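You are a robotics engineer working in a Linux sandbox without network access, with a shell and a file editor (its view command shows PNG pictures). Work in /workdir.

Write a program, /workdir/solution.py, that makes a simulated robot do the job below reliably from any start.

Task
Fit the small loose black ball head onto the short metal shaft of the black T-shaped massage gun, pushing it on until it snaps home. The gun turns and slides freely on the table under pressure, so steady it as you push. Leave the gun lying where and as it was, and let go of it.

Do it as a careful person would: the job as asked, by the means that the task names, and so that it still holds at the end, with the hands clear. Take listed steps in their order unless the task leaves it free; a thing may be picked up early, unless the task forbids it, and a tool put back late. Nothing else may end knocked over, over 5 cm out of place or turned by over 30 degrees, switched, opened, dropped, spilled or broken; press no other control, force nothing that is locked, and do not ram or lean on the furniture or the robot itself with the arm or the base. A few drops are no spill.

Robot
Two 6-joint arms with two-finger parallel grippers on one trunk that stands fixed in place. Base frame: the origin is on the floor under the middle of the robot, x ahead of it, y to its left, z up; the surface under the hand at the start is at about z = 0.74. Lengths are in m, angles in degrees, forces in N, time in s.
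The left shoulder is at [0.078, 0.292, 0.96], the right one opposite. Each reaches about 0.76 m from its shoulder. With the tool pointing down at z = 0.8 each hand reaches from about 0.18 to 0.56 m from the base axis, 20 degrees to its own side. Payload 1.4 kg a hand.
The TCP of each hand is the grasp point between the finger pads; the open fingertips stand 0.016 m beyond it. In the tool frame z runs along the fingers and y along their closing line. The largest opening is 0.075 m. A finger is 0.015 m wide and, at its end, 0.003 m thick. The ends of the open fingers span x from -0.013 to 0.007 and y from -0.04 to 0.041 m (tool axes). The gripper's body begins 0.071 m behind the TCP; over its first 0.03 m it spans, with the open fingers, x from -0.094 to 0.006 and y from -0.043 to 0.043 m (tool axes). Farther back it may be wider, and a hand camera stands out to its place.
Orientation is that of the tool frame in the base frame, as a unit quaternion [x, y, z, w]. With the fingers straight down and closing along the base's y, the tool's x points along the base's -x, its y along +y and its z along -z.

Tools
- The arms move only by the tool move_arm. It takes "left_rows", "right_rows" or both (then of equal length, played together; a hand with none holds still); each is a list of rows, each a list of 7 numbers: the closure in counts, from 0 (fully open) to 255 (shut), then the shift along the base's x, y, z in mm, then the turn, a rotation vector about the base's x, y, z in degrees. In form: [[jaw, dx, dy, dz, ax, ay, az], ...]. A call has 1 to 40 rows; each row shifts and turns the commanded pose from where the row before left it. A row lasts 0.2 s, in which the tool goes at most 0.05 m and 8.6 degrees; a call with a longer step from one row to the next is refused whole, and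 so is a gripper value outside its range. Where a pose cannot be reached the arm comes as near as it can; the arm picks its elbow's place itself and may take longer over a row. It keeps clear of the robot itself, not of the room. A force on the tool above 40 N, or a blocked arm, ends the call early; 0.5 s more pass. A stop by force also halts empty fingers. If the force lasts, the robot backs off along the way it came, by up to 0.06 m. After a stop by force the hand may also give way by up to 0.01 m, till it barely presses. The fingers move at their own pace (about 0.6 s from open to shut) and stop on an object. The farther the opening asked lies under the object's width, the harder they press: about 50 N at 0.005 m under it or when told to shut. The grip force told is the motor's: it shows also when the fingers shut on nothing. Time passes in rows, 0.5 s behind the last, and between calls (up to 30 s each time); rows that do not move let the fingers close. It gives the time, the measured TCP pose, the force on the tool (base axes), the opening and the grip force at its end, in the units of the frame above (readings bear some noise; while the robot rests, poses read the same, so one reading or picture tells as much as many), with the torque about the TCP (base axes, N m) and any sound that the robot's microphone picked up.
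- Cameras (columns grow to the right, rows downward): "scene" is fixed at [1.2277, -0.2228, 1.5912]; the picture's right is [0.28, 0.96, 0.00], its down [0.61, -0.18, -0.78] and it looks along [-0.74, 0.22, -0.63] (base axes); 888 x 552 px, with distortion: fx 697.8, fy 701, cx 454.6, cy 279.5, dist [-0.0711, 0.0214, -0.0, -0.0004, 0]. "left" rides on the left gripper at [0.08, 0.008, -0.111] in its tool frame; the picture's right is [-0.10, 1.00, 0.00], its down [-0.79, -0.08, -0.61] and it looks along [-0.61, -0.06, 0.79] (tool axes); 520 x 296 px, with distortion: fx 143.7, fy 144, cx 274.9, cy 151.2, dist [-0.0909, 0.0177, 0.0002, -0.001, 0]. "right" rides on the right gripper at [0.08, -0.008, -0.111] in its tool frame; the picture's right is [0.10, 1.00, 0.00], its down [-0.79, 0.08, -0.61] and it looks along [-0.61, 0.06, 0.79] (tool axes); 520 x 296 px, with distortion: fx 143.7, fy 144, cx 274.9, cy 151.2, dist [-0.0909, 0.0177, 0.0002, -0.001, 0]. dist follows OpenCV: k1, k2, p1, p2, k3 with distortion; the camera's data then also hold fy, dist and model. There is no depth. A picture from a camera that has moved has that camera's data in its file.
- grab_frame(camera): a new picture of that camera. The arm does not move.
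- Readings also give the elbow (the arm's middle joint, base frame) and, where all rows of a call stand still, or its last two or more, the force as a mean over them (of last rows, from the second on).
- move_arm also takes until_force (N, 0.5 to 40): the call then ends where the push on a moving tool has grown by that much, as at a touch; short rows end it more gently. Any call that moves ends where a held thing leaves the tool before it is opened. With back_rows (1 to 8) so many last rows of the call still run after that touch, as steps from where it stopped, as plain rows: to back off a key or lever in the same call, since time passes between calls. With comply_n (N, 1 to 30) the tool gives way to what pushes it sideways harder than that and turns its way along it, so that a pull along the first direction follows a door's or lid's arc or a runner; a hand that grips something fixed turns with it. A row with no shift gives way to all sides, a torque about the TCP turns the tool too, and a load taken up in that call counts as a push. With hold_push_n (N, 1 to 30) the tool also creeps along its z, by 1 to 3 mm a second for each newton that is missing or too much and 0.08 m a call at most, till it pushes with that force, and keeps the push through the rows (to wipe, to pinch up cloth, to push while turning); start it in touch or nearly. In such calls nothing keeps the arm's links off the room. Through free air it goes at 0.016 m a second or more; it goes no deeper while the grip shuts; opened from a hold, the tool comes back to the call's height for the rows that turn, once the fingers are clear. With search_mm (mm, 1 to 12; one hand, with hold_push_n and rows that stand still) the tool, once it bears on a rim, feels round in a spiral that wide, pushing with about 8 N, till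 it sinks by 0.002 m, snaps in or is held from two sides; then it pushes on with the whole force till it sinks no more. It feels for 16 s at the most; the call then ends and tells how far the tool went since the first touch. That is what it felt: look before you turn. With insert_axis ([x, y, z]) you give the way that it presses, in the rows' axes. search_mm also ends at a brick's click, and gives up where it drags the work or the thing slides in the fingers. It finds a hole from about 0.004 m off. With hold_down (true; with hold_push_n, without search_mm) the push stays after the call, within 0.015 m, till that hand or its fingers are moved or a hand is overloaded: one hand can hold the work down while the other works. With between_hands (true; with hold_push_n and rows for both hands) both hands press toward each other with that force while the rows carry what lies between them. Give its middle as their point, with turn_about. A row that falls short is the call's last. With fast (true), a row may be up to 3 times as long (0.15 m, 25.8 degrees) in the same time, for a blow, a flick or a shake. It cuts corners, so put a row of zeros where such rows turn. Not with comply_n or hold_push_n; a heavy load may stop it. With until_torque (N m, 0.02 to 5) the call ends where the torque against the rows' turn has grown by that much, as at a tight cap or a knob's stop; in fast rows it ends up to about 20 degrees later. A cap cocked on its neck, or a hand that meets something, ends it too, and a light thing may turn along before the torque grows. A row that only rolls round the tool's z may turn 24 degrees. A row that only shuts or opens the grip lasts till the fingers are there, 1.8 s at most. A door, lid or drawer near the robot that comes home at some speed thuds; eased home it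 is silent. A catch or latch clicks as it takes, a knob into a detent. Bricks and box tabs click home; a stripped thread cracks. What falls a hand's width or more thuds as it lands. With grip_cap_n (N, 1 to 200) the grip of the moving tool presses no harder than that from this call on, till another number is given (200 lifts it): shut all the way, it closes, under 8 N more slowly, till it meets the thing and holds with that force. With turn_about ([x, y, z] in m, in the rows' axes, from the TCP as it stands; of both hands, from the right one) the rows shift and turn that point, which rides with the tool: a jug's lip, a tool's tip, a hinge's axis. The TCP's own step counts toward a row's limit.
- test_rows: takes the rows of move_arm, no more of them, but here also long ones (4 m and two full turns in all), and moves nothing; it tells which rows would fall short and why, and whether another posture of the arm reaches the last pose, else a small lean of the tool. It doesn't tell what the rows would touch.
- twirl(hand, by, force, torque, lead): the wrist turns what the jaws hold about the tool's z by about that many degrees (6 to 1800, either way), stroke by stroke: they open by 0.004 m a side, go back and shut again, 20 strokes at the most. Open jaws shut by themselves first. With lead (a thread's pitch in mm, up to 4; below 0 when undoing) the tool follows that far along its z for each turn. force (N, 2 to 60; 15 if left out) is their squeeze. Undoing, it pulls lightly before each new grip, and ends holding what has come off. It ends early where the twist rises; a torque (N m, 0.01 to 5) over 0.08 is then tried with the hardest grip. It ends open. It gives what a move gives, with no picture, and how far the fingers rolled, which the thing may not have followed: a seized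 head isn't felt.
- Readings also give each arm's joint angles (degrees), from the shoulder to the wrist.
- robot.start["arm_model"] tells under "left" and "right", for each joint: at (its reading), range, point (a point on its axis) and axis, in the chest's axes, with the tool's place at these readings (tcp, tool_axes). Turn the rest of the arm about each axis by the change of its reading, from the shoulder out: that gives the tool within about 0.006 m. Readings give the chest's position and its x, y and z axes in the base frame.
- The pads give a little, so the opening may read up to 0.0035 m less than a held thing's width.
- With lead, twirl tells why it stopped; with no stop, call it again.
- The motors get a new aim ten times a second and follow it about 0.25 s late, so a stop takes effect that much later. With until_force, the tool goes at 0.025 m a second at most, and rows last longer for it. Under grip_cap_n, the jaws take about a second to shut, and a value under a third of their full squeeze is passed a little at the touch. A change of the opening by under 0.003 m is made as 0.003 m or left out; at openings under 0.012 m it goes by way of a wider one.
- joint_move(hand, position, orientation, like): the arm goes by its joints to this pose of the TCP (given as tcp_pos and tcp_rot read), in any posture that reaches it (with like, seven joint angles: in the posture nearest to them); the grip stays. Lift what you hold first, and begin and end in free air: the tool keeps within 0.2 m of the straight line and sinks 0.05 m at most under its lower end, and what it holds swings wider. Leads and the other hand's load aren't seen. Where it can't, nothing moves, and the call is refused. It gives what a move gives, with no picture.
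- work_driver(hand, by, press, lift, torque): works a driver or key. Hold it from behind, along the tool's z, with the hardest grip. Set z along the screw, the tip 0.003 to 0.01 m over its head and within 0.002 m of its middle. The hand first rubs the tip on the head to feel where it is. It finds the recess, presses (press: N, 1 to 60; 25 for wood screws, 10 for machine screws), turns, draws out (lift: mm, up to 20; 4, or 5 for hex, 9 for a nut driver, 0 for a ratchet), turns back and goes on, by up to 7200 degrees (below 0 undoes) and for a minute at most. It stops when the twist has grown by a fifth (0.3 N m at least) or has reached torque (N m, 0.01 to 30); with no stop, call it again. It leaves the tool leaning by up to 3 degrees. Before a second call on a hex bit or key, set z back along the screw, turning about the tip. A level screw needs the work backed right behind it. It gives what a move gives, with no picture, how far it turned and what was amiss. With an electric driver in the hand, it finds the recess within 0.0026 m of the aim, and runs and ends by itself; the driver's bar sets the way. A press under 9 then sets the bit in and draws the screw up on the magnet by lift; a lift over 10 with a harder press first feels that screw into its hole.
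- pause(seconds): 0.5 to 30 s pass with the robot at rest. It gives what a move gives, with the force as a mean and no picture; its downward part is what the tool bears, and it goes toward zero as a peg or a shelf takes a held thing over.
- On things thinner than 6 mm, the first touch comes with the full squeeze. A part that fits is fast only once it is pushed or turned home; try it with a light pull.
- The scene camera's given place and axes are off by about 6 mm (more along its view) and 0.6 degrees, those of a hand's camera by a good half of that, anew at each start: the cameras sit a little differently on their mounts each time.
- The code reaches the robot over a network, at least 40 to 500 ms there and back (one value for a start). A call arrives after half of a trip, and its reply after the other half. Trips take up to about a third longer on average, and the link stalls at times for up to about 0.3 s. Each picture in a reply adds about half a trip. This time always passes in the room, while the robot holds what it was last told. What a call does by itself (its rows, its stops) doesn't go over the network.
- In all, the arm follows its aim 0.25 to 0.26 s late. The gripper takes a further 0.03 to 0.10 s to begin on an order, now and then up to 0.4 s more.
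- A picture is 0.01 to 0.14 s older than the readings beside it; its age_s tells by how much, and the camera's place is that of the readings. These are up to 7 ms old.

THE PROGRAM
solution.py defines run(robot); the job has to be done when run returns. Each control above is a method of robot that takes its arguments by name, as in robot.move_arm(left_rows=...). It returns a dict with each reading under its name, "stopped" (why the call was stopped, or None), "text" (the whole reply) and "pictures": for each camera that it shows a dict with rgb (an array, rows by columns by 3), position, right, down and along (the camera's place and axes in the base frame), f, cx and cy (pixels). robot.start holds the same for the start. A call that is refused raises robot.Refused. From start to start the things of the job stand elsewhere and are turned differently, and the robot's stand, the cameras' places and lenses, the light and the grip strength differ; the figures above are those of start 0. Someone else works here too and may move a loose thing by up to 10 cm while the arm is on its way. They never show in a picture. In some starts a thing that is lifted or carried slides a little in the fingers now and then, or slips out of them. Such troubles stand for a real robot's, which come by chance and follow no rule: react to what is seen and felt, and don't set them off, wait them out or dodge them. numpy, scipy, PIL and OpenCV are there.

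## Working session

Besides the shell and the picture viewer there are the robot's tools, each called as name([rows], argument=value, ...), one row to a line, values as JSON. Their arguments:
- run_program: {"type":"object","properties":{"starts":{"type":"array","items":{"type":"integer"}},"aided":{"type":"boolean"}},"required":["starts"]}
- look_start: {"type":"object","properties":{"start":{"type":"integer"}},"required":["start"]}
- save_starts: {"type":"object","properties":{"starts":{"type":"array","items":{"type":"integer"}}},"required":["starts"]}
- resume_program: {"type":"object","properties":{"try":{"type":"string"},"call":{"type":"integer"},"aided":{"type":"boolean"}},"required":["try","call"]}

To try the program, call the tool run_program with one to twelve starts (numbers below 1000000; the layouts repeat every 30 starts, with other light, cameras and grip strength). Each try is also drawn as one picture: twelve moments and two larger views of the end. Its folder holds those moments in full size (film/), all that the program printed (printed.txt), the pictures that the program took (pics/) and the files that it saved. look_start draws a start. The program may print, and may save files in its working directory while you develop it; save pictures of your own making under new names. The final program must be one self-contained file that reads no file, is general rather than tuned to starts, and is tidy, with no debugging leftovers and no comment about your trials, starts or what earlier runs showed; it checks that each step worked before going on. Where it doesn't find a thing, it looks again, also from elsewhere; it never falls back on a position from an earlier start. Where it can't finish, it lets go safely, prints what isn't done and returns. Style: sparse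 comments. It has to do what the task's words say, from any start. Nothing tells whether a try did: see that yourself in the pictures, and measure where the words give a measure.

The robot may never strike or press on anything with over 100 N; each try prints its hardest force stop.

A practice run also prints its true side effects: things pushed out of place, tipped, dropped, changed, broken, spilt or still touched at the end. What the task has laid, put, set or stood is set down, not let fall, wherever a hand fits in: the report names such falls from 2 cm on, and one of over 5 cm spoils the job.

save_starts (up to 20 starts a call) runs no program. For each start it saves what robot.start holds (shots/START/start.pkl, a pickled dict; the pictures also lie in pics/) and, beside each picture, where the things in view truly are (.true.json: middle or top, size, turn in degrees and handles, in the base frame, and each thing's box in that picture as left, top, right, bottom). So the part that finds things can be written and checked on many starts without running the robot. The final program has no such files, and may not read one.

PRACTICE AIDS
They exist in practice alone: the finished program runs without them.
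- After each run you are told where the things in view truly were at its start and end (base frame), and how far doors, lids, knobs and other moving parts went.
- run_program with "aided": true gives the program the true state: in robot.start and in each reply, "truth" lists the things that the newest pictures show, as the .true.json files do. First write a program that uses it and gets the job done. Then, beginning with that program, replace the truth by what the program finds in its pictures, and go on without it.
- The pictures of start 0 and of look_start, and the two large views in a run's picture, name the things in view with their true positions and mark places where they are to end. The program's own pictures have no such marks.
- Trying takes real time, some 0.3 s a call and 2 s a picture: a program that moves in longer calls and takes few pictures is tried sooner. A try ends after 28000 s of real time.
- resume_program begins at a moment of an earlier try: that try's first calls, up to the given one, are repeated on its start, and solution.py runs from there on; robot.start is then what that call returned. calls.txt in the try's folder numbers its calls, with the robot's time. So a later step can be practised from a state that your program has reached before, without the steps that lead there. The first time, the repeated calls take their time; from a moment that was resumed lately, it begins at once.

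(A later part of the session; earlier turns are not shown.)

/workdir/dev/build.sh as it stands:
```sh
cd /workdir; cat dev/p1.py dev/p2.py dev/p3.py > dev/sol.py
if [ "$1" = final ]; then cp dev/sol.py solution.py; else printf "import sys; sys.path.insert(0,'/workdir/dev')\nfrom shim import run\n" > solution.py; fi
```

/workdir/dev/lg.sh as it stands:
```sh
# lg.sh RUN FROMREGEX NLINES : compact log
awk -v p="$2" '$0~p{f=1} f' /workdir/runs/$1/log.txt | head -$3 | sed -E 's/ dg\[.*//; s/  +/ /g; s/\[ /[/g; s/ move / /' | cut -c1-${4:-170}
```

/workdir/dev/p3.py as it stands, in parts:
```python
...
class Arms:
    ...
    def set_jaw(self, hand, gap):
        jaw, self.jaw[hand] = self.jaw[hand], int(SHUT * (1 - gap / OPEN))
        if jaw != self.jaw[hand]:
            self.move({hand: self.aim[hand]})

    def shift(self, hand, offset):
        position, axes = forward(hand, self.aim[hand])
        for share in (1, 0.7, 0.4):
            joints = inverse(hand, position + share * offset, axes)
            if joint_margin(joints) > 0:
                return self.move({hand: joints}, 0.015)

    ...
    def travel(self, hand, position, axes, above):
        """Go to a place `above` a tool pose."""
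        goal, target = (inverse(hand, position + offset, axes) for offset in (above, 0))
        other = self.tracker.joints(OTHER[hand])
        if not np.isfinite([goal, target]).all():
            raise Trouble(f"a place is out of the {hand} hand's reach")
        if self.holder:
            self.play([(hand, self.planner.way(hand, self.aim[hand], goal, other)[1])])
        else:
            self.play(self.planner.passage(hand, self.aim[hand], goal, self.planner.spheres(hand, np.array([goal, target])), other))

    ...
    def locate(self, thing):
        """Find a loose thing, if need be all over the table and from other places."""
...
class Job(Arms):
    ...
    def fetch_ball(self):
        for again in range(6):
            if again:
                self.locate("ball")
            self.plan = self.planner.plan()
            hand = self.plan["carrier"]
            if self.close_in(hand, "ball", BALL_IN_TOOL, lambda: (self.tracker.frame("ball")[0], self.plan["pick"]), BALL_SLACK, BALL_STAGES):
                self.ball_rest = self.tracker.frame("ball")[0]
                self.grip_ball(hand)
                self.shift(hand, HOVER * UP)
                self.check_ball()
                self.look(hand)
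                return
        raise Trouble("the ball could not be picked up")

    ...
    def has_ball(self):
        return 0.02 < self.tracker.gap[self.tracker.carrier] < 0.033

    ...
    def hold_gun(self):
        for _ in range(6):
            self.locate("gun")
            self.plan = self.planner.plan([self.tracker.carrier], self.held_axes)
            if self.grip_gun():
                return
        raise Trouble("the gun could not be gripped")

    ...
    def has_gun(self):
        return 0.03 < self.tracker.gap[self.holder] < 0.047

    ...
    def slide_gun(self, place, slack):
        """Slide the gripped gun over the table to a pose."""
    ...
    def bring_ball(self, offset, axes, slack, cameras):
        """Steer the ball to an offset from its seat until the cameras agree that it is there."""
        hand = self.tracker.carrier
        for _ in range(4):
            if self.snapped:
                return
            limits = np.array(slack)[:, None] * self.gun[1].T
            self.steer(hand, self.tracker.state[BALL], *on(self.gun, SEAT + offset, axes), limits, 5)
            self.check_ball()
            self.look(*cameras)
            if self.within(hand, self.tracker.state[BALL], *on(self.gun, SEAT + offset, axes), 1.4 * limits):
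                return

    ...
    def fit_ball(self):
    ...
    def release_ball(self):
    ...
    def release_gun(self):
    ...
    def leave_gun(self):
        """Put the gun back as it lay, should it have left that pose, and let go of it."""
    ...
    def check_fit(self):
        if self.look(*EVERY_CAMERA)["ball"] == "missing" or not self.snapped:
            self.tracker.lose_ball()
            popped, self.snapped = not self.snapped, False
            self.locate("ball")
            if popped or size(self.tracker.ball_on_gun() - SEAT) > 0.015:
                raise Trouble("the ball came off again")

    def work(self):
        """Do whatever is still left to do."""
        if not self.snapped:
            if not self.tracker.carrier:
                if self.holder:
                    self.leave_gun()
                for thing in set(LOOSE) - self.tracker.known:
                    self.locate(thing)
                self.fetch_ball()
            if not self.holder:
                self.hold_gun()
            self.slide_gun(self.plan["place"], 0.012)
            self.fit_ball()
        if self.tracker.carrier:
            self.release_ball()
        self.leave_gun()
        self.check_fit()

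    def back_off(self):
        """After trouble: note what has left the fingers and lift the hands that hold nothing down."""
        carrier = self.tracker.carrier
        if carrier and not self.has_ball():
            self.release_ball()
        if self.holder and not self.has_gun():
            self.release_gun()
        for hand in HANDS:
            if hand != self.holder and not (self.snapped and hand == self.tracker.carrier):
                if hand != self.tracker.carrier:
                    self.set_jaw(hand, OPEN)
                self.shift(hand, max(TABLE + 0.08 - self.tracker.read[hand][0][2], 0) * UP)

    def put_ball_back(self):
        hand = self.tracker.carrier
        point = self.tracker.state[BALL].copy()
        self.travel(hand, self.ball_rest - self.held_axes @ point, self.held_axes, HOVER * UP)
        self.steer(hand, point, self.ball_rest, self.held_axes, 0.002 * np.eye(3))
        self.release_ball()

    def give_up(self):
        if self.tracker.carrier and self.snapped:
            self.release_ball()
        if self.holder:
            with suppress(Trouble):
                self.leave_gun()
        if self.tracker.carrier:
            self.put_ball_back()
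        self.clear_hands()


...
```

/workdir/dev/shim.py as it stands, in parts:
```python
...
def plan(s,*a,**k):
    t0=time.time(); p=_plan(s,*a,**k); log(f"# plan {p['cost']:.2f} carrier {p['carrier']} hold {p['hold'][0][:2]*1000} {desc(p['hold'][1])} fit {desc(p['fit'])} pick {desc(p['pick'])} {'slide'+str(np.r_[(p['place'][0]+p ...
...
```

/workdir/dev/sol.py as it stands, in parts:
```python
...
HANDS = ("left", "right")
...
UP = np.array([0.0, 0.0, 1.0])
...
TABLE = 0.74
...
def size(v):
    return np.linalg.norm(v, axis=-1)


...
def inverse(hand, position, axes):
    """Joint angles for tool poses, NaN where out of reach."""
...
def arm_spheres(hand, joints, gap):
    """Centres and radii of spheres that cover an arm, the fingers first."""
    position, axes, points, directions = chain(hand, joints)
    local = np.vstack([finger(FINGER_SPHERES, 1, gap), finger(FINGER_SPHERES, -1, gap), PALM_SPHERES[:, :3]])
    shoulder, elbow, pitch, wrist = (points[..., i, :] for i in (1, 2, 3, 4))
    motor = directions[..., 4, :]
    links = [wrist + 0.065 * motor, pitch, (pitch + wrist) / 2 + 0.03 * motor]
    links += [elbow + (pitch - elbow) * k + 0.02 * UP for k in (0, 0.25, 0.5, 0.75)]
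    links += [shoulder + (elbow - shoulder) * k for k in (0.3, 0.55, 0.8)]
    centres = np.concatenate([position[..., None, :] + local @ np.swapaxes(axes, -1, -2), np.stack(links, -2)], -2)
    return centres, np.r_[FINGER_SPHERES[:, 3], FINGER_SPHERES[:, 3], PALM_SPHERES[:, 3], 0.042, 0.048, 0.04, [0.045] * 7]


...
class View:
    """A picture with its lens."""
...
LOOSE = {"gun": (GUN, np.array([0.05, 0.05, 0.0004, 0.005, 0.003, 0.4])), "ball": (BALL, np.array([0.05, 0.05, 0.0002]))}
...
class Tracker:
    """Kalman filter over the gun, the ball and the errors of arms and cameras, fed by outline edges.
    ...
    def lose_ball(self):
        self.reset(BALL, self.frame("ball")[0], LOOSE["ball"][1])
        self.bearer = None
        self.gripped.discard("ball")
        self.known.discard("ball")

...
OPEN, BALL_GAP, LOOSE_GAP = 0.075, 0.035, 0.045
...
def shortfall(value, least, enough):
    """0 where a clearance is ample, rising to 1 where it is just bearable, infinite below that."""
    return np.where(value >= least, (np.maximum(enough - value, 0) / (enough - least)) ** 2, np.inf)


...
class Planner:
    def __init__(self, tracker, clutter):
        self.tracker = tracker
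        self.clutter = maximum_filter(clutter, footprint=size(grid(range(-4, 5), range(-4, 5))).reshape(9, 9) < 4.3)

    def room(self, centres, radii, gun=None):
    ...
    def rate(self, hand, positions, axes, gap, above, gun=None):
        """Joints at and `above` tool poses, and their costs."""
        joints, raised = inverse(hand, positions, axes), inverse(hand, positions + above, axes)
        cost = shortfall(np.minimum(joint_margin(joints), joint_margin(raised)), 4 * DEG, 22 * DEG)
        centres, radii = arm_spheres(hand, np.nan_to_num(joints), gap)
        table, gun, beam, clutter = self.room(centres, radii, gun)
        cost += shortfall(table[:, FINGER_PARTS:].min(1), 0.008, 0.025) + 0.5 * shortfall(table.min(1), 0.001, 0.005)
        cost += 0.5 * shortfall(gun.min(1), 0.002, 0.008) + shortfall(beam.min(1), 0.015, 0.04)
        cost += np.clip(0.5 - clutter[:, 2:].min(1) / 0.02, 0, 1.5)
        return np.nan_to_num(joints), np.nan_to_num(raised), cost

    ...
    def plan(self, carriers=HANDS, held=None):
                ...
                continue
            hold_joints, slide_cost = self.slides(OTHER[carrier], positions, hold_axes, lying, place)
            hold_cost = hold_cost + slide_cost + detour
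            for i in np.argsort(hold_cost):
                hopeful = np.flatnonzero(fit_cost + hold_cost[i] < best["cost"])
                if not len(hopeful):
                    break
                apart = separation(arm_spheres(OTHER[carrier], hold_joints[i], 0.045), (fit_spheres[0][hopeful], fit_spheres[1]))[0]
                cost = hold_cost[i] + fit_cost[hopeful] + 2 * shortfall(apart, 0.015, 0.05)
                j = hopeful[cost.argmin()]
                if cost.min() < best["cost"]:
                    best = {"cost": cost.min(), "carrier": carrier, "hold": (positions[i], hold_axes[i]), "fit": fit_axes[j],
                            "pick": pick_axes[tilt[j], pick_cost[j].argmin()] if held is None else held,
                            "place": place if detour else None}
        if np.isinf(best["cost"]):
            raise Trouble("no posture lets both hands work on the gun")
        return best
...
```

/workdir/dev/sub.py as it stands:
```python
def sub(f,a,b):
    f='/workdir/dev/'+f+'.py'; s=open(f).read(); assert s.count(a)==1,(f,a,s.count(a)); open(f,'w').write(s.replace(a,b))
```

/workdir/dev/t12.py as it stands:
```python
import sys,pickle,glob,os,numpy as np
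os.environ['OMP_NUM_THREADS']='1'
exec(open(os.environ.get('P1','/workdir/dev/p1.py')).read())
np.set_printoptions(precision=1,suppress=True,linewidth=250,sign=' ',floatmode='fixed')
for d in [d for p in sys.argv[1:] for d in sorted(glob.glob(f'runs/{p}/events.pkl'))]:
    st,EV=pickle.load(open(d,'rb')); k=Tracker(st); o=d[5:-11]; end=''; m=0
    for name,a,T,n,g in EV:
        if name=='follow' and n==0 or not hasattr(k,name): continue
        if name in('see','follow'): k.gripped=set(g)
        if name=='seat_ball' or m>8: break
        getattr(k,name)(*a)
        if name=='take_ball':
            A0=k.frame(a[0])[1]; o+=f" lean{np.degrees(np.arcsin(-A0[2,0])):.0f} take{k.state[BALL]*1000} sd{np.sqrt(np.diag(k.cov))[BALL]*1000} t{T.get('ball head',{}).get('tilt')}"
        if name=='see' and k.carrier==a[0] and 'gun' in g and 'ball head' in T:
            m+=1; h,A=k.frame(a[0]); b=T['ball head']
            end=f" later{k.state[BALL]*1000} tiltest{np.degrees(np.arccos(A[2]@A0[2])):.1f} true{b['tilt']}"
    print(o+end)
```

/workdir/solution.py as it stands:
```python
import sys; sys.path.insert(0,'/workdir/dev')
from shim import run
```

```bash
cd /workdir; bash dev/lg.sh 042_start43 '^# fit_ball' 60 120 | grep -v '^L'; cat > dev/t13.py <<'E'
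import sys,pickle,glob,os,numpy as np
sys.path.insert(0,'/workdir/dev')
from sol import *
np.set_printoptions(precision=0,suppress=True,linewidth=250,sign=' ',floatmode='fixed')
for d in [d for p in sys.argv[1:] for d in sorted(glob.glob(f'runs/{p}/events.pkl'))]:
    st,EV=pickle.load(open(d,'rb')); best=(1,)
    for name,a,T,n,g in EV:
        if name!='follow': continue
        r=a[0]; S=[arm_spheres(h,inverse(h,np.array(r[h+'_tcp_pos']),Rotation.from_quat(r[h+'_tcp_rot']).as_matrix()),r[h+'_finger_gap']) for h in HANDS]
        D=cdist(S[0][0],S[1][0])-S[0][1][:,None]-S[1][1]; i=np.unravel_index(D.argmin(),D.shape)
        bad=any('would meet' in str(v) for v in r.values())
        if bad: print('   meet',n,round(D.min()*1000),*i)
        elif D.min()<best[0]: best=(D.min(),n,*i)
    print(d[5:-11],round(best[0]*1000),*best[1:])
E
python3 dev/t13.py '036*' '041*' '042*'
```

```text
# fit_ball
 49 57.7 l17 p[355.2 13.8 818.8] F[-1.7 1.9 0.7] g25.2 true[46.4 4.2 50. ] t4 
# bring_ball [20. 0. 22.] [5. 5. 5.] ['left']
 53 59.7 l3 p[349.1 11.7 790.9] F[0.4 1.1 1.4] g25.2 true[49.6 -1. 22. ] t5 
# seek_shaft
# bring_ball [10. 0. 1.] [3. 2. 2.5]
 55 61.1 l3 p[350.7 19.2 774. ] F[-0.3 -0.6 1.5] g25.2 true[44.1 -3.3 5. ] t5 ('!!', {'left hand out of reach, approache
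## trouble in bring_ball the left hand could not get where it had to be
## trouble in seek_shaft the left hand could not get where it had to be
## trouble in fit_ball the left hand could not get where it had to be
# back_off
 56 62.4 l4 p[347.6 24.4 806.7] F[-1. 0.4 -2.2] g27.2 true[41.6 -7.6 37. ] t6 
# slide_gun 0.012
# fit_ball
 57 63.4 l2 p[351.3 16. 811.4] F[-3.3 3.6 1.2] g27.9 true[46.5 -1.2 43. ] t5 
# bring_ball [20. 0. 22.] [5. 5. 5.] ['left']
 61 65.2 l2 p[353.3 12.6 793.3] F[2.3 -2.4 1.1] g27.9 true[48.1 2.7 24. ] t5 
# seek_shaft
# bring_ball [10. 0. 1.] [3. 2. 2.5]
 63 66.5 l3 p[352.2 17.3 776.1] F[0.6 -1.4 0.9] g27.9 true[45.2 -0.7 7. ] t5 ('!!', {'left hand out of reach, approached
## trouble in bring_ball the left hand could not get where it had to be
## trouble in seek_shaft the left hand could not get where it had to be
## trouble in fit_ball the left hand could not get where it had to be
# back_off
 64 67.7 l3 p[349. 22.2 807.9] F[-1.8 -0.3 -1. ] g27.9 true[43. -5.9 38. ] t7 
# slide_gun 0.012
# fit_ball
 65 68.7 l2 p[349.5 18.7 809.3] F[-2.5 2.6 0.1] g27.9 true[44.1 -3.3 40. ] t6 
# bring_ball [20. 0. 22.] [5. 5. 5.] ['left']
 69 70.6 l2 p[354.8 10.3 795.2] F[1.8 -0.4 0.3] g27.9 true[49.5 4.4 26. ] t4 
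 70 71.4 l1 p[350.1 13.6 790. ] F[-1.9 2. 1. ] g27.9 true[48.3 -0.5 21. ] t5 
# seek_shaft
# bring_ball [10. 0. 1.] [3. 2. 2.5]
 72 72.5 l2 p[350.6 18.6 773.4] F[0. -0.3 1.3] g27.9 true[45. -2.9 5. ] t5 
 73 73.3 l1 p[352.8 20.9 770.4] F[-1.1 -0.2 1.2] g27.9 true[42.4 -1.9 2. ] t5 
 77 74.9 l1 p[355.1 23.6 769.1] F[-0.3 -0.4 0.7] g27.9 true[38.9 -1.2 0. ] t5 
# bring_ball [0.7 0. -1.5] [1.8 1. 1.5]
 81 76.8 l1 p[358.2 32.3 765.4] F[1.1 -0.3 0.6] g27.9 true[29.9 -0.6 -3. ] t5 
 82 77.6 l1 p[358.2 32.8 765.4] F[0.9 -1.3 -0.7] g27.9 true[29. -1. -3.] t5 
 83 78.4 l1 p[358. 33.1 765.5] F[-4.1 2.8 0.5] g27.9 true[29.4 -2. -3. ] t5 
 84 79.3 l1 p[357.9 33.4 766.3] F[-2.9 1.7 0. ] g27.9 true[28.5 -2.4 -3. ] t6 
 85 80.0 l1 p[358.5 32.1 767.8] F[-2.3 2.4 0.6] g27.9 true[29. -1. -1.] t5 
036_start32 6 228 25 25
036_start35 41 41 25 26
036_start36 54 51 25 25
036_start38 49 28 26 25
036_start39 28 51 19 25
036_start41 12 189 25 15
041_start2 26 54 25 15
041_start32 31 97 25 25
041_start41 54 88 25 15
042_start33 22 83 19 25
042_start34 39 49 14 13
042_start37 28 34 31 26
042_start42 33 31 33 26
   meet 55 21 35 32
   meet 63 20 35 32
042_start43 20 117 35 32
042_start44 32 85 19 25
```

View /workdir/runs/042_start43/film.png

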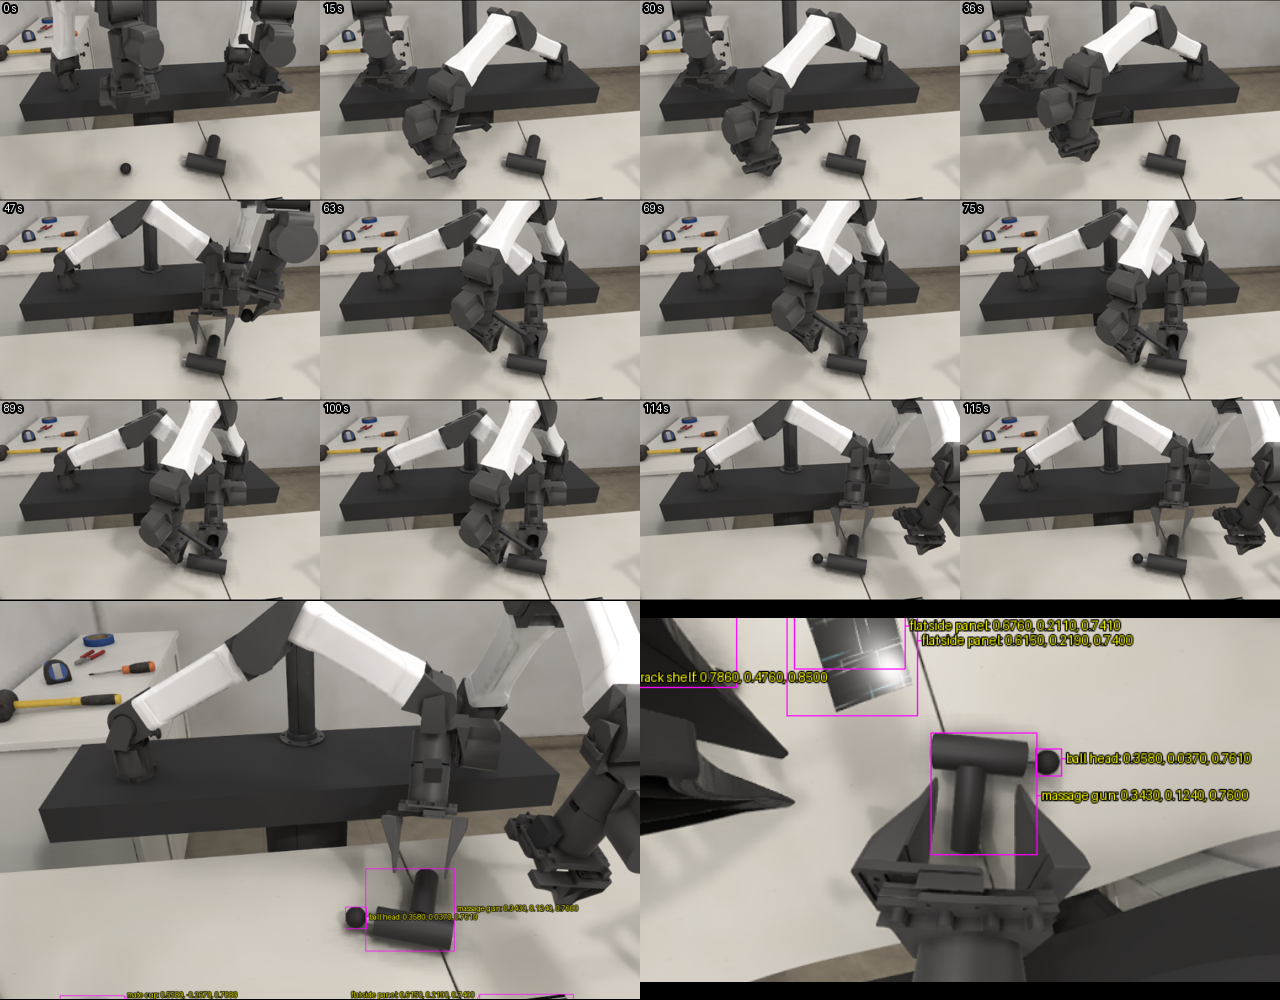

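```bash
cd /workdir/dev; python3 - <<'E'
from sub import sub
sub('p1',"0.042, 0.048, 0.04, [0.045] * 7]","0.042, 0.048, 0.04, [0.052] * 7]")
sub('p2','''        self.tracker = tracker
''','''        self.tracker = tracker
        self.care = 1  # the weight of clearances against other costs
''')
sub('p2',"return np.nan_to_num(joints), np.nan_to_num(raised), cost","return np.nan_to_num(joints), np.nan_to_num(raised), self.care * cost")
sub('p2',"+ 2 * shortfall(apart, 0.015, 0.05)","+ 2 * self.care * shortfall(apart, 0.015, 0.05)")
s=open('p3.py').read()
a=s.index('    def work('); b=s.index('    def put_ball_back(')
s=s[:a]+'''    def work(self):
        """Do whatever is still left to do."""
        if not self.snapped:
            if self.holder:
                self.leave_gun()
            if not self.tracker.carrier:
                self.fetch_ball()
            self.hold_gun()
            self.slide_gun(self.plan["place"], 0.012)
            self.fit_ball()
            self.release_ball()
        self.leave_gun()
        self.check_fit()

    def back_off(self):
        """After trouble: note what has left the fingers and lift the hands that hold nothing down."""
        self.planner.care *= 2
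        if self.tracker.carrier and (self.snapped or not self.has_ball()):
            self.release_ball()
        elif self.tracker.bearer == "gun" and not self.snapped:
            self.tracker.lose_ball()
        if self.holder and not self.has_gun():
            self.release_gun()
        for hand in HANDS:
            if hand != self.holder:
                if hand != self.tracker.carrier:
                    self.set_jaw(hand, OPEN)
                self.shift(hand, max(TABLE + 0.08 - self.tracker.read[hand][0][2], 0) * UP)

'''+s[b:]
open('p3.py','w').write(s)
sub('p3','''        for again in range(6):
            if again:
                self.locate("ball")
            self.plan = self.planner.plan()''','''        for again in range(6):
            for thing in LOOSE:
                if thing not in self.tracker.known or (again and thing == "ball"):
                    self.locate(thing)
            self.plan = self.planner.plan()''')
sub('p3','''        if self.tracker.carrier and self.snapped:
            self.release_ball()
        if self.holder:
            with''','''        if self.holder:
            with''')
sub('p3',"    for _ in range(4):\n        try:","    for _ in range(5):\n        try:")
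E
cd ..; bash dev/build.sh
```

```text
(no output)
```

run_program(starts=[46,49,50,51,53,54,55,57], aided=true)

```text
start 46: the program ran to its end; ended at 128 s after 125 calls; force stops 0; side effects: none; picture: runs/043_start46/film.png
truly, at the start (base frame, m): massage gun middle [0.4, 0.205, 0.76], turned 122.0 degrees; ball head middle [0.37, -0.06, 0.755], turned -90.0 degrees; mate cup middle [0.558, -0.217, 0.788], turned -90.0 degrees; flask cup middle [0.558, -0.315, 0.972], turned -70.0 degrees; panel sleeve middle [0.566, 0.556, 0.951], turned -164.0 degrees; vacuum flask middle [0.558, -0.315, 0.857], turned -70.0 degrees; phone middle [0.647, -0.07, 0.79], turned -130.0 degrees; flat side panel middle [0.615, 0.269, 0.74], its own corners [[0.508, 0.327, 0.74], [0.507, 0.215, 0.74], [0.721, 0.211, 0.74], [0.723, 0.323, 0.74]], 100% lying open; inner tier side panel middle [0.566, 0.556, 0.85], its own corners [[0.55, 0.61, 0.758], [0.582, 0.502, 0.758], [0.582, 0.502, 0.942], [0.55, 0.61, 0.942]], 5% lying open
truly, at the end (base frame, m): massage gun middle [0.401, 0.202, 0.76], turned 120.0 degrees; ball head middle [0.324, 0.243, 0.761], turned -36.0 degrees; flat side panel middle [0.615, 0.269, 0.74], its own corners [[0.508, 0.327, 0.74], [0.507, 0.215, 0.74], [0.721, 0.211, 0.74], [0.723, 0.323, 0.74]], 100% lying open; flat side panel middle [0.676, 0.261, 0.741], its own corners [[0.572, 0.323, 0.741], [0.565, 0.212, 0.741], [0.78, 0.199, 0.74], [0.787, 0.31, 0.74]], 100% lying open; phone middle [0.647, -0.07, 0.79], turned -130.0 degrees; loose steel tube middle [0.729, 0.054, 0.745], turned -90.0 degrees; loose steel tube middle [0.741, 0.028, 0.745], turned -92.0 degrees; loose steel tube middle [0.77,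 0.04, 0.745], turned -92.0 degrees; loose steel tube middle [0.775, 0.008, 0.745], turned -92.0 degrees; mate cup middle [0.558, -0.217, 0.788], turned -90.0 degrees; panel sleeve middle [0.566, 0.556, 0.951], turned -164.0 degrees; inner tier side panel middle [0.566, 0.556, 0.85], its own corners [[0.55, 0.61, 0.758], [0.582, 0.502, 0.758], [0.582, 0.502, 0.942], [0.55, 0.61, 0.942]], 5% lying open; carton lid middle [0.733, -0.138, 0.795], turned to -0.0 degrees (shut 0.0, open 170.0); green carton middle [0.733, -0.138, 0.767], turned -129.0 degrees; panel sleeve middle [0.566, 0.556, 0.748], turned -164.0 degrees
truly, parts that move: carton lid turns from 0 (shut) to 170 (open) degrees: -0 at the start, -0 to -0 on the way, -0 at the end

start 49: the program ran to its end; ended at 93 s after 66 calls; force stops 0; side effects: none; picture: runs/043_start49/film.png
truly, at the start (base frame, m): massage gun middle [0.443, 0.149, 0.76], turned 139.0 degrees; ball head middle [0.47, -0.06, 0.755], turned -90.0 degrees; mate cup middle [0.658, -0.217, 0.788], turned -90.0 degrees; flask cup middle [0.658, -0.315, 0.972], turned -70.0 degrees; vacuum flask middle [0.658, -0.315, 0.857], turned -70.0 degrees; phone middle [0.747, -0.07, 0.79], turned -130.0 degrees; flat side panel middle [0.715, 0.269, 0.74], its own corners [[0.609, 0.327, 0.74], [0.607, 0.215, 0.74], [0.822, 0.211, 0.74], [0.824, 0.323, 0.74]], 100% lying open
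truly, at the end (base frame, m): massage gun middle [0.443, 0.15, 0.76], turned 142.0 degrees; ball head middle [0.356, 0.159, 0.761], turned -106.0 degrees; flat side panel middle [0.715, 0.269, 0.74], its own corners [[0.609, 0.327, 0.74], [0.607, 0.215, 0.74], [0.822, 0.211, 0.74], [0.824, 0.323, 0.74]], 100% lying open; phone middle [0.747, -0.07, 0.79], turned -130.0 degrees; flat side panel middle [0.776, 0.261, 0.741], its own corners [[0.672, 0.323, 0.741], [0.665, 0.212, 0.741], [0.88, 0.198, 0.74], [0.887, 0.31, 0.74]], 100% lying open; mate cup middle [0.658, -0.217, 0.788], turned -90.0 degrees; loose steel tube middle [0.829, 0.053, 0.745], turned -90.0 degrees; loose steel tube middle [0.841, 0.028, 0.745], turned -92.0 degrees
truly, parts that move: carton lid turns from 0 (shut) to 170 (open) degrees: -0 at the start, -0 to -0 on the way, -0 at the end

start 50: the program ran to its end; ended at 55 s after 59 calls; force stops 0; side effects: none; picture: runs/043_start50/film.png
truly, at the start (base frame, m): massage gun middle [0.404, 0.072, 0.76], turned 46.0 degrees; ball head middle [0.47, -0.11, 0.755], turned -90.0 degrees
truly, at the end (base frame, m): massage gun middle [0.403, 0.07, 0.76], turned 46.0 degrees; ball head middle [0.421, 0.156, 0.761], turned -104.0 degrees; flat side panel middle [0.715, 0.219, 0.74], its own corners [[0.609, 0.277, 0.74], [0.607, 0.165, 0.74], [0.822, 0.161, 0.74], [0.824, 0.273, 0.74]], 100% lying open; flat side panel middle [0.776, 0.211, 0.741], its own corners [[0.672, 0.273, 0.741], [0.665, 0.162, 0.741], [0.88, 0.148, 0.74], [0.887, 0.26, 0.74]], 100% lying open; inner tier side panel middle [0.666, 0.506, 0.85], its own corners [[0.65, 0.56, 0.758], [0.682, 0.452, 0.758], [0.682, 0.452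, 0.942], [0.65, 0.56, 0.942]], 5% lying open; phone middle [0.747, -0.12, 0.79], turned -130.0 degrees; mate cup middle [0.658, -0.267, 0.788], turned -90.0 degrees
truly, parts that move: carton lid turns from 0 (shut) to 170 (open) degrees: -0 at the start, -0 to -0 on the way, -0 at the end

start 51: the program ran to its end; ended at 108 s after 110 calls; force stops 0; side effects: none; picture: runs/043_start51/film.png
truly, at the start (base frame, m): massage gun middle [0.426, 0.162, 0.76], turned -83.0 degrees; ball head middle [0.42, -0.11, 0.755], turned -90.0 degrees; mate cup middle [0.608, -0.267, 0.788], turned -90.0 degrees; phone middle [0.697, -0.12, 0.79], turned -130.0 degrees; inner tier steel tube middle [0.617, 0.502, 0.951], turned -164.0 degrees; flask cup middle [0.608, -0.365, 0.972], turned -70.0 degrees; flat side panel middle [0.665, 0.219, 0.74], its own corners [[0.559, 0.277, 0.74], [0.557, 0.165, 0.74], [0.772, 0.161, 0.74], [0.774, 0.273, 0.74]], 100% lying open; panel sleeve middle [0.616, 0.506, 0.951], turned -164.0 degrees; vacuum flask middle [0.608, -0.365, 0.857], turned -70.0 degrees; inner tier side panel middle [0.616, 0.506, 0.85], its own corners [[0.6, 0.56, 0.758], [0.632, 0.452, 0.758], [0.632, 0.452, 0.942], [0.6, 0.56, 0.942]], 5% lying open; panel sleeve middle [0.616, 0.506, 0.748], turned -164.0 degrees
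truly, at the end (base frame, m): massage gun middle [0.425, 0.161, 0.76], turned -83.0 degrees; ball head middle [0.48, 0.093, 0.761], turned -92.0 degrees; flat side panel middle [0.665, 0.219, 0.74], its own corners [[0.559, 0.277, 0.74], [0.557, 0.165, 0.74], [0.772, 0.161, 0.74], [0.774, 0.273, 0.74]], 100% lying open; phone middle [0.697, -0.12, 0.79], turned -130.0 degrees; inner tier side panel middle [0.616, 0.506, 0.85], its own corners [[0.6, 0.56, 0.758], [0.632, 0.452, 0.758], [0.632, 0.452, 0.942], [0.6, 0.56, 0.942]], 5% lying open; inner tier steel tube middle [0.617, 0.502, 0.748], turned -164.0 degrees; panel sleeve middle [0.616, 0.506, 0.748], turned -164.0 degrees; flat side panel middle [0.726, 0.211, 0.741], its own corners [[0.622, 0.273, 0.741], [0.615, 0.162, 0.741], [0.83, 0.148, 0.74], [0.837, 0.26, 0.74]], 100% lying open; loose steel tube middle [0.779, 0.003, 0.745], turned -90.0 degrees; loose steel tube middle [0.791, -0.022, 0.745], turned -92.0 degrees; loose steel tube middle [0.82, -0.01, 0.745], turned -92.0 degrees; loose steel tube middle [0.825, -0.042, 0.745], turned -92.0 degrees; carton lid middle [0.783, -0.188, 0.795], turned to -0.0 degrees (shut 0.0, open 170.0); green carton middle [0.783, -0.188, 0.767], turned -130.0 degrees; middle tier side panel middle [0.568, 0.671, 0.85], its own corners [[0.552, 0.725, 0.758], [0.584, 0.617, 0.758], [0.584, 0.617, 0.942], [0.552, 0.725, 0.942]], 6% lying open; panel sleeve middle [0.568, 0.671, 0.748], turned -164.0 degrees
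truly, parts that move: carton lid turns from 0 (shut) to 170 (open) degrees: -0 at the start, -0 to -0 on the way, -0 at the end

start 53: the program ran to its end; ended at 89 s after 68 calls; force stops 0; side effects: none; picture: runs/043_start53/film.png
truly, at the start (base frame, m): massage gun middle [0.342, 0.153, 0.76], turned 135.0 degrees; ball head middle [0.42, -0.06, 0.755], turned -90.0 degrees; flat side panel middle [0.665, 0.269, 0.74], its own corners [[0.559, 0.327, 0.74], [0.557, 0.215, 0.74], [0.772, 0.211, 0.74], [0.774, 0.323, 0.74]], 100% lying open; inner tier steel tube middle [0.617, 0.552, 0.951], turned -164.0 degrees; panel sleeve middle [0.616, 0.556, 0.951], turned -164.0 degrees; inner tier side panel middle [0.616, 0.556, 0.85], its own corners [[0.6, 0.61, 0.758], [0.632, 0.502, 0.758], [0.632, 0.502, 0.942], [0.6, 0.61, 0.942]], 5% lying open; flat side panel middle [0.726, 0.261, 0.741], its own corners [[0.622, 0.323, 0.741], [0.615, 0.212, 0.741], [0.83, 0.198, 0.74], [0.837, 0.31, 0.74]], 100% lying open; panel sleeve middle [0.616, 0.556, 0.748], turned -164.0 degrees; mate cup middle [0.608, -0.217, 0.788], turned -90.0 degrees; flask cup middle [0.608, -0.315, 0.972], turned -70.0 degrees
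truly, at the end (base frame, m): massage gun middle [0.326, 0.066, 0.76], turned 135.0 degrees; ball head middle [0.241, 0.086, 0.761], turned -27.0 degrees; mate cup middle [0.608, -0.217, 0.788], turned -90.0 degrees; phone middle [0.697, -0.07, 0.79], turned -130.0 degrees; flat side panel middle [0.665, 0.269, 0.74], its own corners [[0.559, 0.327, 0.74], [0.557, 0.215, 0.74], [0.772, 0.211, 0.74], [0.774, 0.323, 0.74]], 100% lying open
truly, parts that move: carton lid turns from 0 (shut) to 170 (open) degrees: -0 at the start, -0 to -0 on the way, -0 at the end

start 54: the program ran to its end; ended at 88 s after 73 calls; force stops 0; side effects: none; picture: runs/043_start54/film.png
truly, at the start (base frame, m): massage gun middle [0.464, 0.203, 0.76], turned -7.0 degrees; ball head middle [0.42, -0.06, 0.755], turned -90.0 degrees; mate cup middle [0.608, -0.217, 0.788], turned -90.0 degrees; panel sleeve middle [0.616, 0.556, 0.951], turned -164.0 degrees; flat side panel middle [0.665, 0.269, 0.74], its own corners [[0.559, 0.327, 0.74], [0.557, 0.215, 0.74], [0.772, 0.211, 0.74], [0.774, 0.323, 0.74]], 100% lying open
truly, at the end (base frame, m): massage gun middle [0.464, 0.202, 0.76], turned -8.0 degrees; mate cup middle [0.608, -0.217, 0.788], turned -90.0 degrees; ball head middle [0.544, 0.238, 0.761], turned -56.0 degrees; phone middle [0.697, -0.07, 0.79], turned -130.0 degrees; vacuum flask middle [0.608, -0.315, 0.857], turned -70.0 degrees; carton lid middle [0.783, -0.138, 0.795], turned to -0.0 degrees (shut 0.0, open 170.0); flat side panel middle [0.665, 0.269, 0.74], its own corners [[0.559, 0.327, 0.74], [0.557, 0.215, 0.74], [0.772, 0.211, 0.74], [0.774, 0.323, 0.74]], 100% lying open; green carton middle [0.783,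 -0.138, 0.767], turned -130.0 degrees; loose steel tube middle [0.791, 0.028, 0.745], turned -92.0 degrees; loose steel tube middle [0.779, 0.053, 0.745], turned -90.0 degrees; flat side panel middle [0.726, 0.261, 0.741], its own corners [[0.622, 0.323, 0.741], [0.615, 0.212, 0.741], [0.83, 0.198, 0.74], [0.837, 0.31, 0.74]], 100% lying open; black case middle [0.745, -0.316, 0.767], turned -130.0 degrees; loose steel tube middle [0.825, 0.008, 0.745], turned -92.0 degrees; loose steel tube middle [0.82, 0.04, 0.745], turned -92.0 degrees; instruction leaflet middle [0.846, -0.236, 0.794], its own corners [[0.881, -0.109, 0.804], [0.728, -0.294, 0.806], [0.813, -0.363, 0.8], [0.963, -0.178, 0.779]], 100% lying open; panel sleeve middle [0.616, 0.556, 0.748], turned -164.0 degrees
truly, parts that move: carton lid turns from 0 (shut) to 170 (open) degrees: -0 at the start, -0 to -0 on the way, -0 at the end

start 55: the program ran to its end; ended at 86 s after 74 calls; force stops 0; side effects: none; picture: runs/043_start55/film.png
truly, at the start (base frame, m): massage gun middle [0.348, 0.03, 0.76], turned 143.0 degrees; ball head middle [0.42, -0.11, 0.755], turned -90.0 degrees; flask cup middle [0.608, -0.365, 0.972], turned -70.0 degrees; mate cup middle [0.608, -0.267, 0.788], turned -90.0 degrees; vacuum flask middle [0.608, -0.365, 0.857], turned -70.0 degrees; flat side panel middle [0.665, 0.219, 0.74], its own corners [[0.559, 0.277, 0.74], [0.557, 0.165, 0.74], [0.772, 0.161, 0.74], [0.774, 0.273, 0.74]], 100% lying open; phone middle [0.697, -0.12, 0.79], turned -130.0 degrees
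truly, at the end (base frame, m): massage gun middle [0.347, 0.026, 0.76], turned 143.0 degrees; ball head middle [0.259, 0.034, 0.761], turned -14.0 degrees; flat side panel middle [0.665, 0.219, 0.74], its own corners [[0.559, 0.277, 0.74], [0.557, 0.165, 0.74], [0.772, 0.161, 0.74], [0.774, 0.273, 0.74]], 100% lying open; mate cup middle [0.608, -0.267, 0.788], turned -90.0 degrees; phone middle [0.697, -0.12, 0.79], turned -130.0 degrees; flat side panel middle [0.726, 0.211, 0.741], its own corners [[0.622, 0.273, 0.741], [0.615, 0.162, 0.741], [0.83, 0.148, 0.74], [0.837, 0.26, 0.74]], 100% lying open
truly, parts that move: carton lid turns from 0 (shut) to 170 (open) degrees: -0 at the start, -0 to -0 on the way, -0 at the end

start 57: the program ran to its end; ended at 132 s after 109 calls; force stops 0; side effects: none; picture: runs/043_start57/film.png
truly, at the start (base frame, m): massage gun middle [0.591, 0.172, 0.76], turned -85.0 degrees; ball head middle [0.42, -0.01, 0.755], turned -90.0 degrees; flask cup middle [0.608, -0.265, 0.972], turned -70.0 degrees; mate cup middle [0.608, -0.167, 0.788], turned -90.0 degrees; vacuum flask middle [0.608, -0.265, 0.857], turned -70.0 degrees
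truly, at the end (base frame, m): massage gun middle [0.592, 0.171, 0.76], turned -86.0 degrees; mate cup middle [0.606, -0.171, 0.788], turned -82.0 degrees; ball head middle [0.644, 0.1, 0.761], turned -112.0 degrees; vacuum flask middle [0.608, -0.265, 0.857], turned -70.0 degrees; flat side panel middle [0.665, 0.319, 0.74], its own corners [[0.559, 0.377, 0.74], [0.557, 0.265, 0.74], [0.772, 0.261, 0.74], [0.774, 0.373, 0.74]], 100% lying open; flask cup middle [0.608, -0.265, 0.972], turned -70.0 degrees; flat side panel middle [0.726, 0.311, 0.741], its own corners [[0.622, 0.373, 0.741], [0.615, 0.262, 0.741], [0.83, 0.248, 0.74], [0.837, 0.36, 0.74]], 100% lying open; phone middle [0.697, -0.02, 0.79], turned -130.0 degrees; pen middle [0.6, -0.36, 0.745], turned -30.0 degrees; loose steel tube middle [0.779, 0.103, 0.745], turned -90.0 degrees; loose steel tube middle [0.791, 0.078, 0.745], turned -92.0 degrees; loose steel tube middle [0.82, 0.09, 0.745], turned -92.0 degrees; black case middle [0.745, -0.266, 0.767], turned -130.0 degrees; loose steel tube middle [0.825, 0.058, 0.745], turned -92.0 degrees; carton lid middle [0.783, -0.088, 0.795], turned to -0.0 degrees (shut 0.0, open 170.0); green carton middle [0.783, -0.088, 0.767], turned -130.0 degrees
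truly, parts that move: carton lid turns from 0 (shut) to 170 (open) degrees: -0 at the start, -0 to -0 on the way, -0 at the end
```

```bash
cd /workdir; python3 dev/sum.py 043
```

```text
46 0.76 left [-61.7 -39.1] 98/30/14 fit 164/-30/-1 np3 err[0.1 -0.8 0. ] tilt9/1 tries1 SNAP@press 7 24 regrips1 dist 0mm/0 gun 3mm/-2 top1 125 126.0 (([28. , -0.8, 0. ]), 1) HOME
         !! touch le !! touch left
49 1.50 right [-60. -42.] 90/-0/0 fit 164/-30/-1 slide[0 0 40] np2 err[0.7 0.1 0.7] tilt2/1 tries1 SNAP@b [0.7 0. regrips0 dist 0mm/0 gun 1mm/3 top1 66 89.6 (([28.1, -0.5, 0. ]), 1) HOME
50 0.33 left [-60.8 -42. ] 90/-0/8 fit 184/-30/-7 np2 err[0.4 -0.3 -0.2] tilt2/1 tries1 SNAP@b [0.7 0. regrips0 dist 0mm/0 gun 2mm/0 top0 59 54.0 (([28.4, -0.2, 0. ]), 1) HOME
51 1.07 right [-96. 0.] 0/-30/0 fit 190/-28/1 np2 err[0.1 0.7 -0.1] tilt4/1 tries1 SNAP@press 7 18 regrips1 dist 0mm/0 gun 1mm/0 top0 110 106.3 (([28.2, -0.7, 0. ]), 1) HOME
         !! touch ri !! touch right
53 1.20 left [-60. -41.5] 90/5/0 fit 168/-30/-1 slide[0 0 -40] np3 err[-0.8 0.4 0. ] tilt3/1 tries1 SNAP@b [0.7 0. regrips0 dist 91mm/-1 gun 2mm/1 top0 68 86.1 (([28.2, -1. , 0. ]), 1) HOME
54 2.02 right [-60.8 -43. ] 89/-10/8 fit 152/-31/2 slide[-23 -165 -40] np2 err[0. 1.4 0.1] tilt4/2 tries1 SNAP@b [0.7 0. regrips0 dist 0mm/0 gun 1mm/-1 top3 73 86.2 (([28.2, -0.2, 0. ]), 1) HOME
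         !! touch ri !! touch right
55 1.21 left [-60. -42.] 90/-0/0 fit 174/-30/0 slide[0 0 -60] np2 err[1. -0.7 0.1] tilt1/1 tries1 SNAP@b [0.7 0. regrips0 dist 0mm/0 gun 4mm/0 top0 74 84.2 (([29.1, -0.4, 0. ]), 1) HOME
57 3.23 right [-60. -74.2] 270/45/0 fit 171/-23/2 slide[-171 -134 20] np2 err[1.1 -0.4 -0.6] tilt1/1 tries1 SNAP@press 7 18 regrips1 dist 0mm/0 gun 1mm/-1 top1 109 129.5 (([28.5, -0.1, 0. ]), 1) HOME
```

```bash
cd /workdir; python3 dev/t12.py '043*4[0-9]' '042*' > /tmp/a & python3 dev/t12.py '043*5[0-9]' > /tmp/b; wait; cat /tmp/a /tmp/b | sed 's/ sd\[[^]]*\]//'; for s in 043_start46 043_start51 043_start54 042_start43; do echo $s; grep -v '^L' runs/$s/log.txt | grep -B2 -A1 'touch ' | sed -E 's/ true.*\] / /; s/  +/ /g' | cut -c1-130; done; python3 - <<'E'
import pickle
st,EV=pickle.load(open('/workdir/runs/043_start57/events.pkl','rb')); last=None
for name,a,T,n,g in EV:
    c=T.get('mate cup'); 
    if c and (c['centre'],c['yaw'])!=last: last=(c['centre'],c['yaw']); print(n,last,c['size'])
E
```

```text
043_start46 lean-30 take[-1.4  0.0  8.1] t6 later[-1.1  0.1  9.2] tiltest3.3 true7
043_start49 lean-30 take[-0.6  0.0  8.3] t1 later[-1.5 -0.1  8.4] tiltest0.5 true1
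042_start33 lean-30 take[-0.9  0.0  8.0] t2 later[-1.3  0.1  7.8] tiltest1.5 true1
042_start34 lean-25 take[ 0.5  0.0  9.2] t1 later[ 0.6  0.1  9.0] tiltest2.0 true3
042_start37 lean10 take[-1.0  0.0  7.9] t4 later[-1.4  0.2  7.0] tiltest1.3 true4
042_start42 lean-20 take[ 0.1  0.0  8.4] t2 later[-0.8 -0.1  8.9] tiltest0.4 true3
042_start43 lean14 take[-1.5  0.0  8.5] t3 later[-2.2 -0.3  7.4] tiltest0.9 true5
042_start44 lean-30 take[-0.7  0.0  8.7] t2 later[-1.9  0.1  8.7] tiltest3.3 true2
043_start50 lean-30 take[-1.2  0.0  7.7] t2 later[-0.8 -0.1  8.4] tiltest0.9 true3
043_start51 lean-28 take[-0.0  0.0  7.0] t1 later[-0.3  0.1  6.6] tiltest3.0 true5
043_start53 lean-30 take[-1.9  0.0  7.6] t3 later[-2.4  0.2  7.4] tiltest1.9 true2
043_start54 lean-31 take[-0.4  0.0 10.0] t1 later[-1.2 -0.2 10.1] tiltest3.0 true3
043_start55 lean-30 take[-0.4  0.0  8.2] t1 later[-0.2  0.0  8.8] tiltest0.9 true0
043_start57 lean-23 take[ 0.6  0.0  7.6] t1 later[ 0.9 -0.3  6.1] tiltest1.2 true1
043_start46
 24 29.0 move l1 p[372.2 -60.8 766.4] F[-5.4 3.8 3. ] g53.0 t0 
 26 30.6 move l1 p[373.2 -60.7 765. ] F[-0. 0.5 0.8] g40.0 t0 
 !! touch left
 27 31.4 move l1 p[370.2 -60.3 768.8] F[ 2.4 -1. 0.1] g40.0 t0 
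043_start51
# regrip_ball
 78 76.2 move r1 p[ 476.5 98.3 766.2] F[-0.9 -2.3 7.7] g45.2 t1 
 !! touch right
 81 78.6 move r4 p[ 481.3 104.3 774.1] F[-10.3 -6.5 1.8] g45.2 t1 
043_start54
 10 17.6 move r1 p[422.1 -63.6 764.7] F[ 1.5 -0.6 0.6] g52.9 t0 
 12 19.1 move r1 p[420.5 -63.8 762.6] F[ 0.6 -0.1 0.4] g39.9 t0 
 !! touch right
 13 20.1 move r1 p[418.7 -64. 765.6] F[ 0.2 0.2 -1.1] g39.9 t0 
042_start43
 10 17.5 move l1 p[ 367.6 -117.7 766.2] F[ 2.4 -2.7 1.5] g53.0 t0 
 12 18.9 move l1 p[ 368.5 -117.6 765.3] F[ 2.7 -2.1 1.5] g40.1 t0 
 !! touch left
 13 19.6 move l1 p[ 365.7 -116. 765.7] F[ 1.1 0.7 -0.8] g40.1 t0 
0 ([0.608, -0.167, 0.788], -90.0) [0.088, 0.088, 0.097]
96 ([0.606, -0.171, 0.788], -82.0) [0.088, 0.088, 0.097]
```

View /workdir/runs/043_start57/film.png

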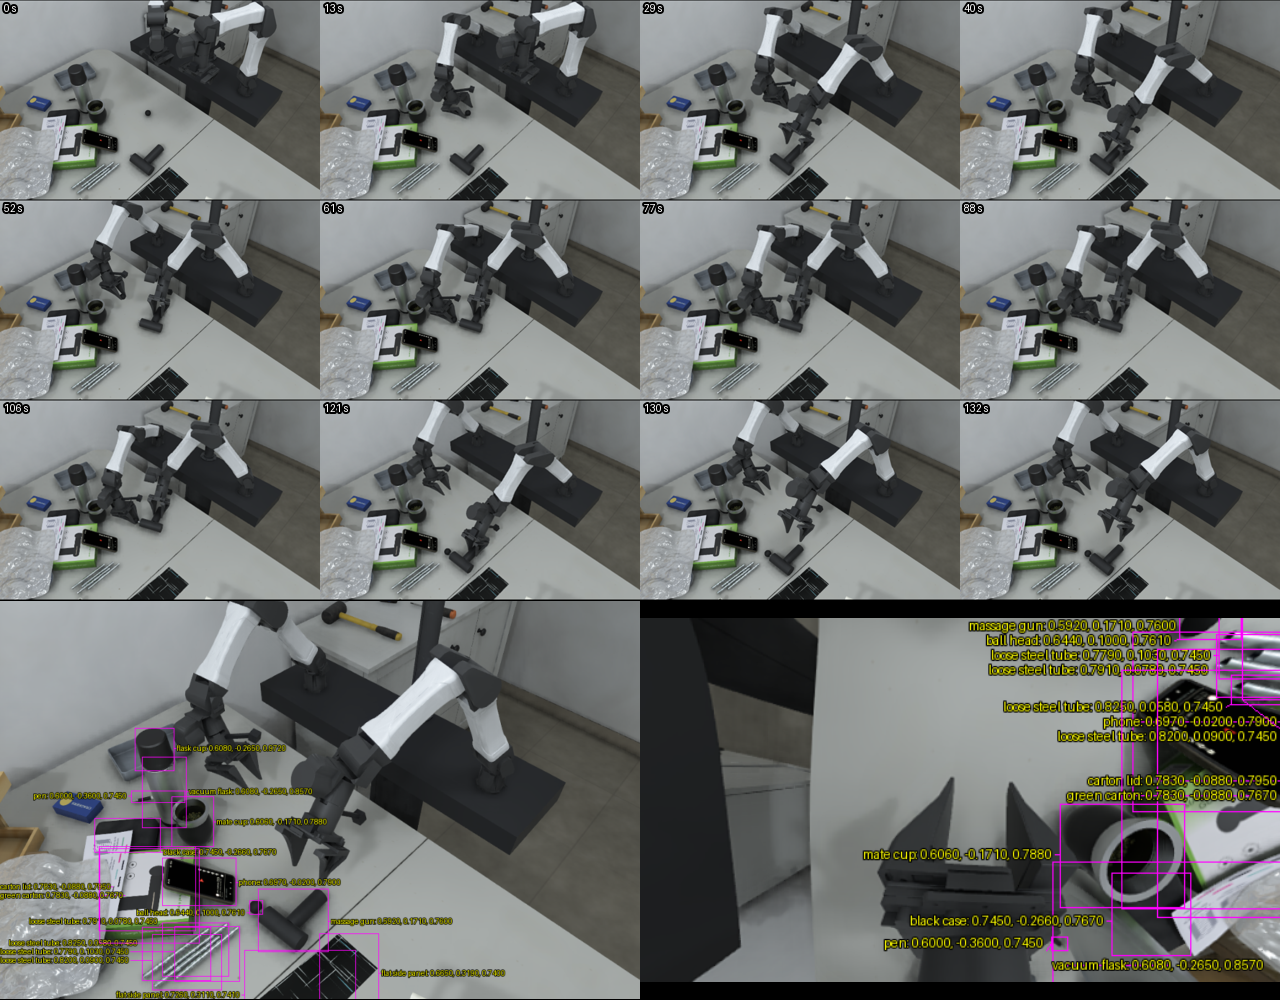

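```bash
cd /workdir; cat > dev/t14.py <<'E'
import sys,pickle,glob,os,numpy as np
sys.path.insert(0,'/workdir/dev')
from sol import *
np.set_printoptions(precision=1,suppress=True,linewidth=250,sign=' ',floatmode='fixed')
out={}
for d in [d for p in sys.argv[1:] for d in sorted(glob.glob(f'runs/{p}/events.pkl'))]:
    st,EV=pickle.load(open(d,'rb')); k=Tracker(st); pos={}; gap={}
    for name,a,T,n,g in EV:
        if name=='see' and a[0] in HANDS:
            v=View(a[1]); ax=v.axes@k.mount[a[0]][1].T; pos[a[0]]=v.position-ax@k.mount[a[0]][0]
        if name!='follow': continue
        for h in HANDS:
            p,G=np.array(a[0][h+'_tcp_pos']),a[0][h+'_finger_gap']
            if h in gap and gap[h]-G>.008 and G>.038 and (G<.041 or G>.05): out.setdefault(round(G*1000),[]).append(size(p-pos[h])*1000)
            pos[h],gap[h]=p,G
for g,v in out.items(): print(g,np.array(v))
E
python3 dev/t14.py '042*' '043*'; cat dev/t2.py
```

```text
53 [ 0.9  1.8  0.3  1.1  2.2  0.6  1.3  3.9  0.9  1.2  1.2  1.1  0.5  0.9  0.9]
40 [ 1.0  0.5  1.1  1.2  1.7  0.6  1.7  1.1  0.8  0.1  0.6  2.5  1.1  1.0]
import sys,pickle,json,time; sys.path.insert(0,'dev')
import p1; exec(open('dev/p1.py').read()+open('dev/p2.py').read())
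np.set_printoptions(precision=0,suppress=True,linewidth=200)
def desc(R):
    hd=np.degrees(np.arctan2(-R[0,1],R[1,1])) ; hd=(hd+180)%360
    return f'{hd:3.0f}/{np.degrees(np.arcsin(-R[2,0])):3.0f}/{np.degrees(np.arcsin(R[2,1])):3.0f}'
def show(k,p):
    o=f"{p['cost']:.2f} {p['carrier'][0]} hold {p['hold'][0][:2]*1000} {desc(p['hold'][1])} fit {desc(p['fit'])} pick {desc(p['pick'])}"
    if p['place']:
        f=k.frame('gun'); o+=f" slide {(p['place'][0]+p['place'][1]@GUN_MIDDLE-k.state[:3])[:2]*1000} {rotvec(p['place'][1]@f[1].T)[2]/DEG:.0f}"
    return o
if __name__=='__main__':
  for s in map(int,sys.argv[1:]) if sys.argv[1:] else range(30):
    k,cl,T=pickle.load(open(f'dev/trk{s}.pkl','rb')); P=Planner(k,cl); t0=time.time()
    try: print(f"{s:2d} {k.state[:2]*100} yaw{T['massage gun']['yaw']:5.0f}",show(k,P.plan()),f'{time.time()-t0:.1f}s')
    except Trouble as e: print(s,e)
```

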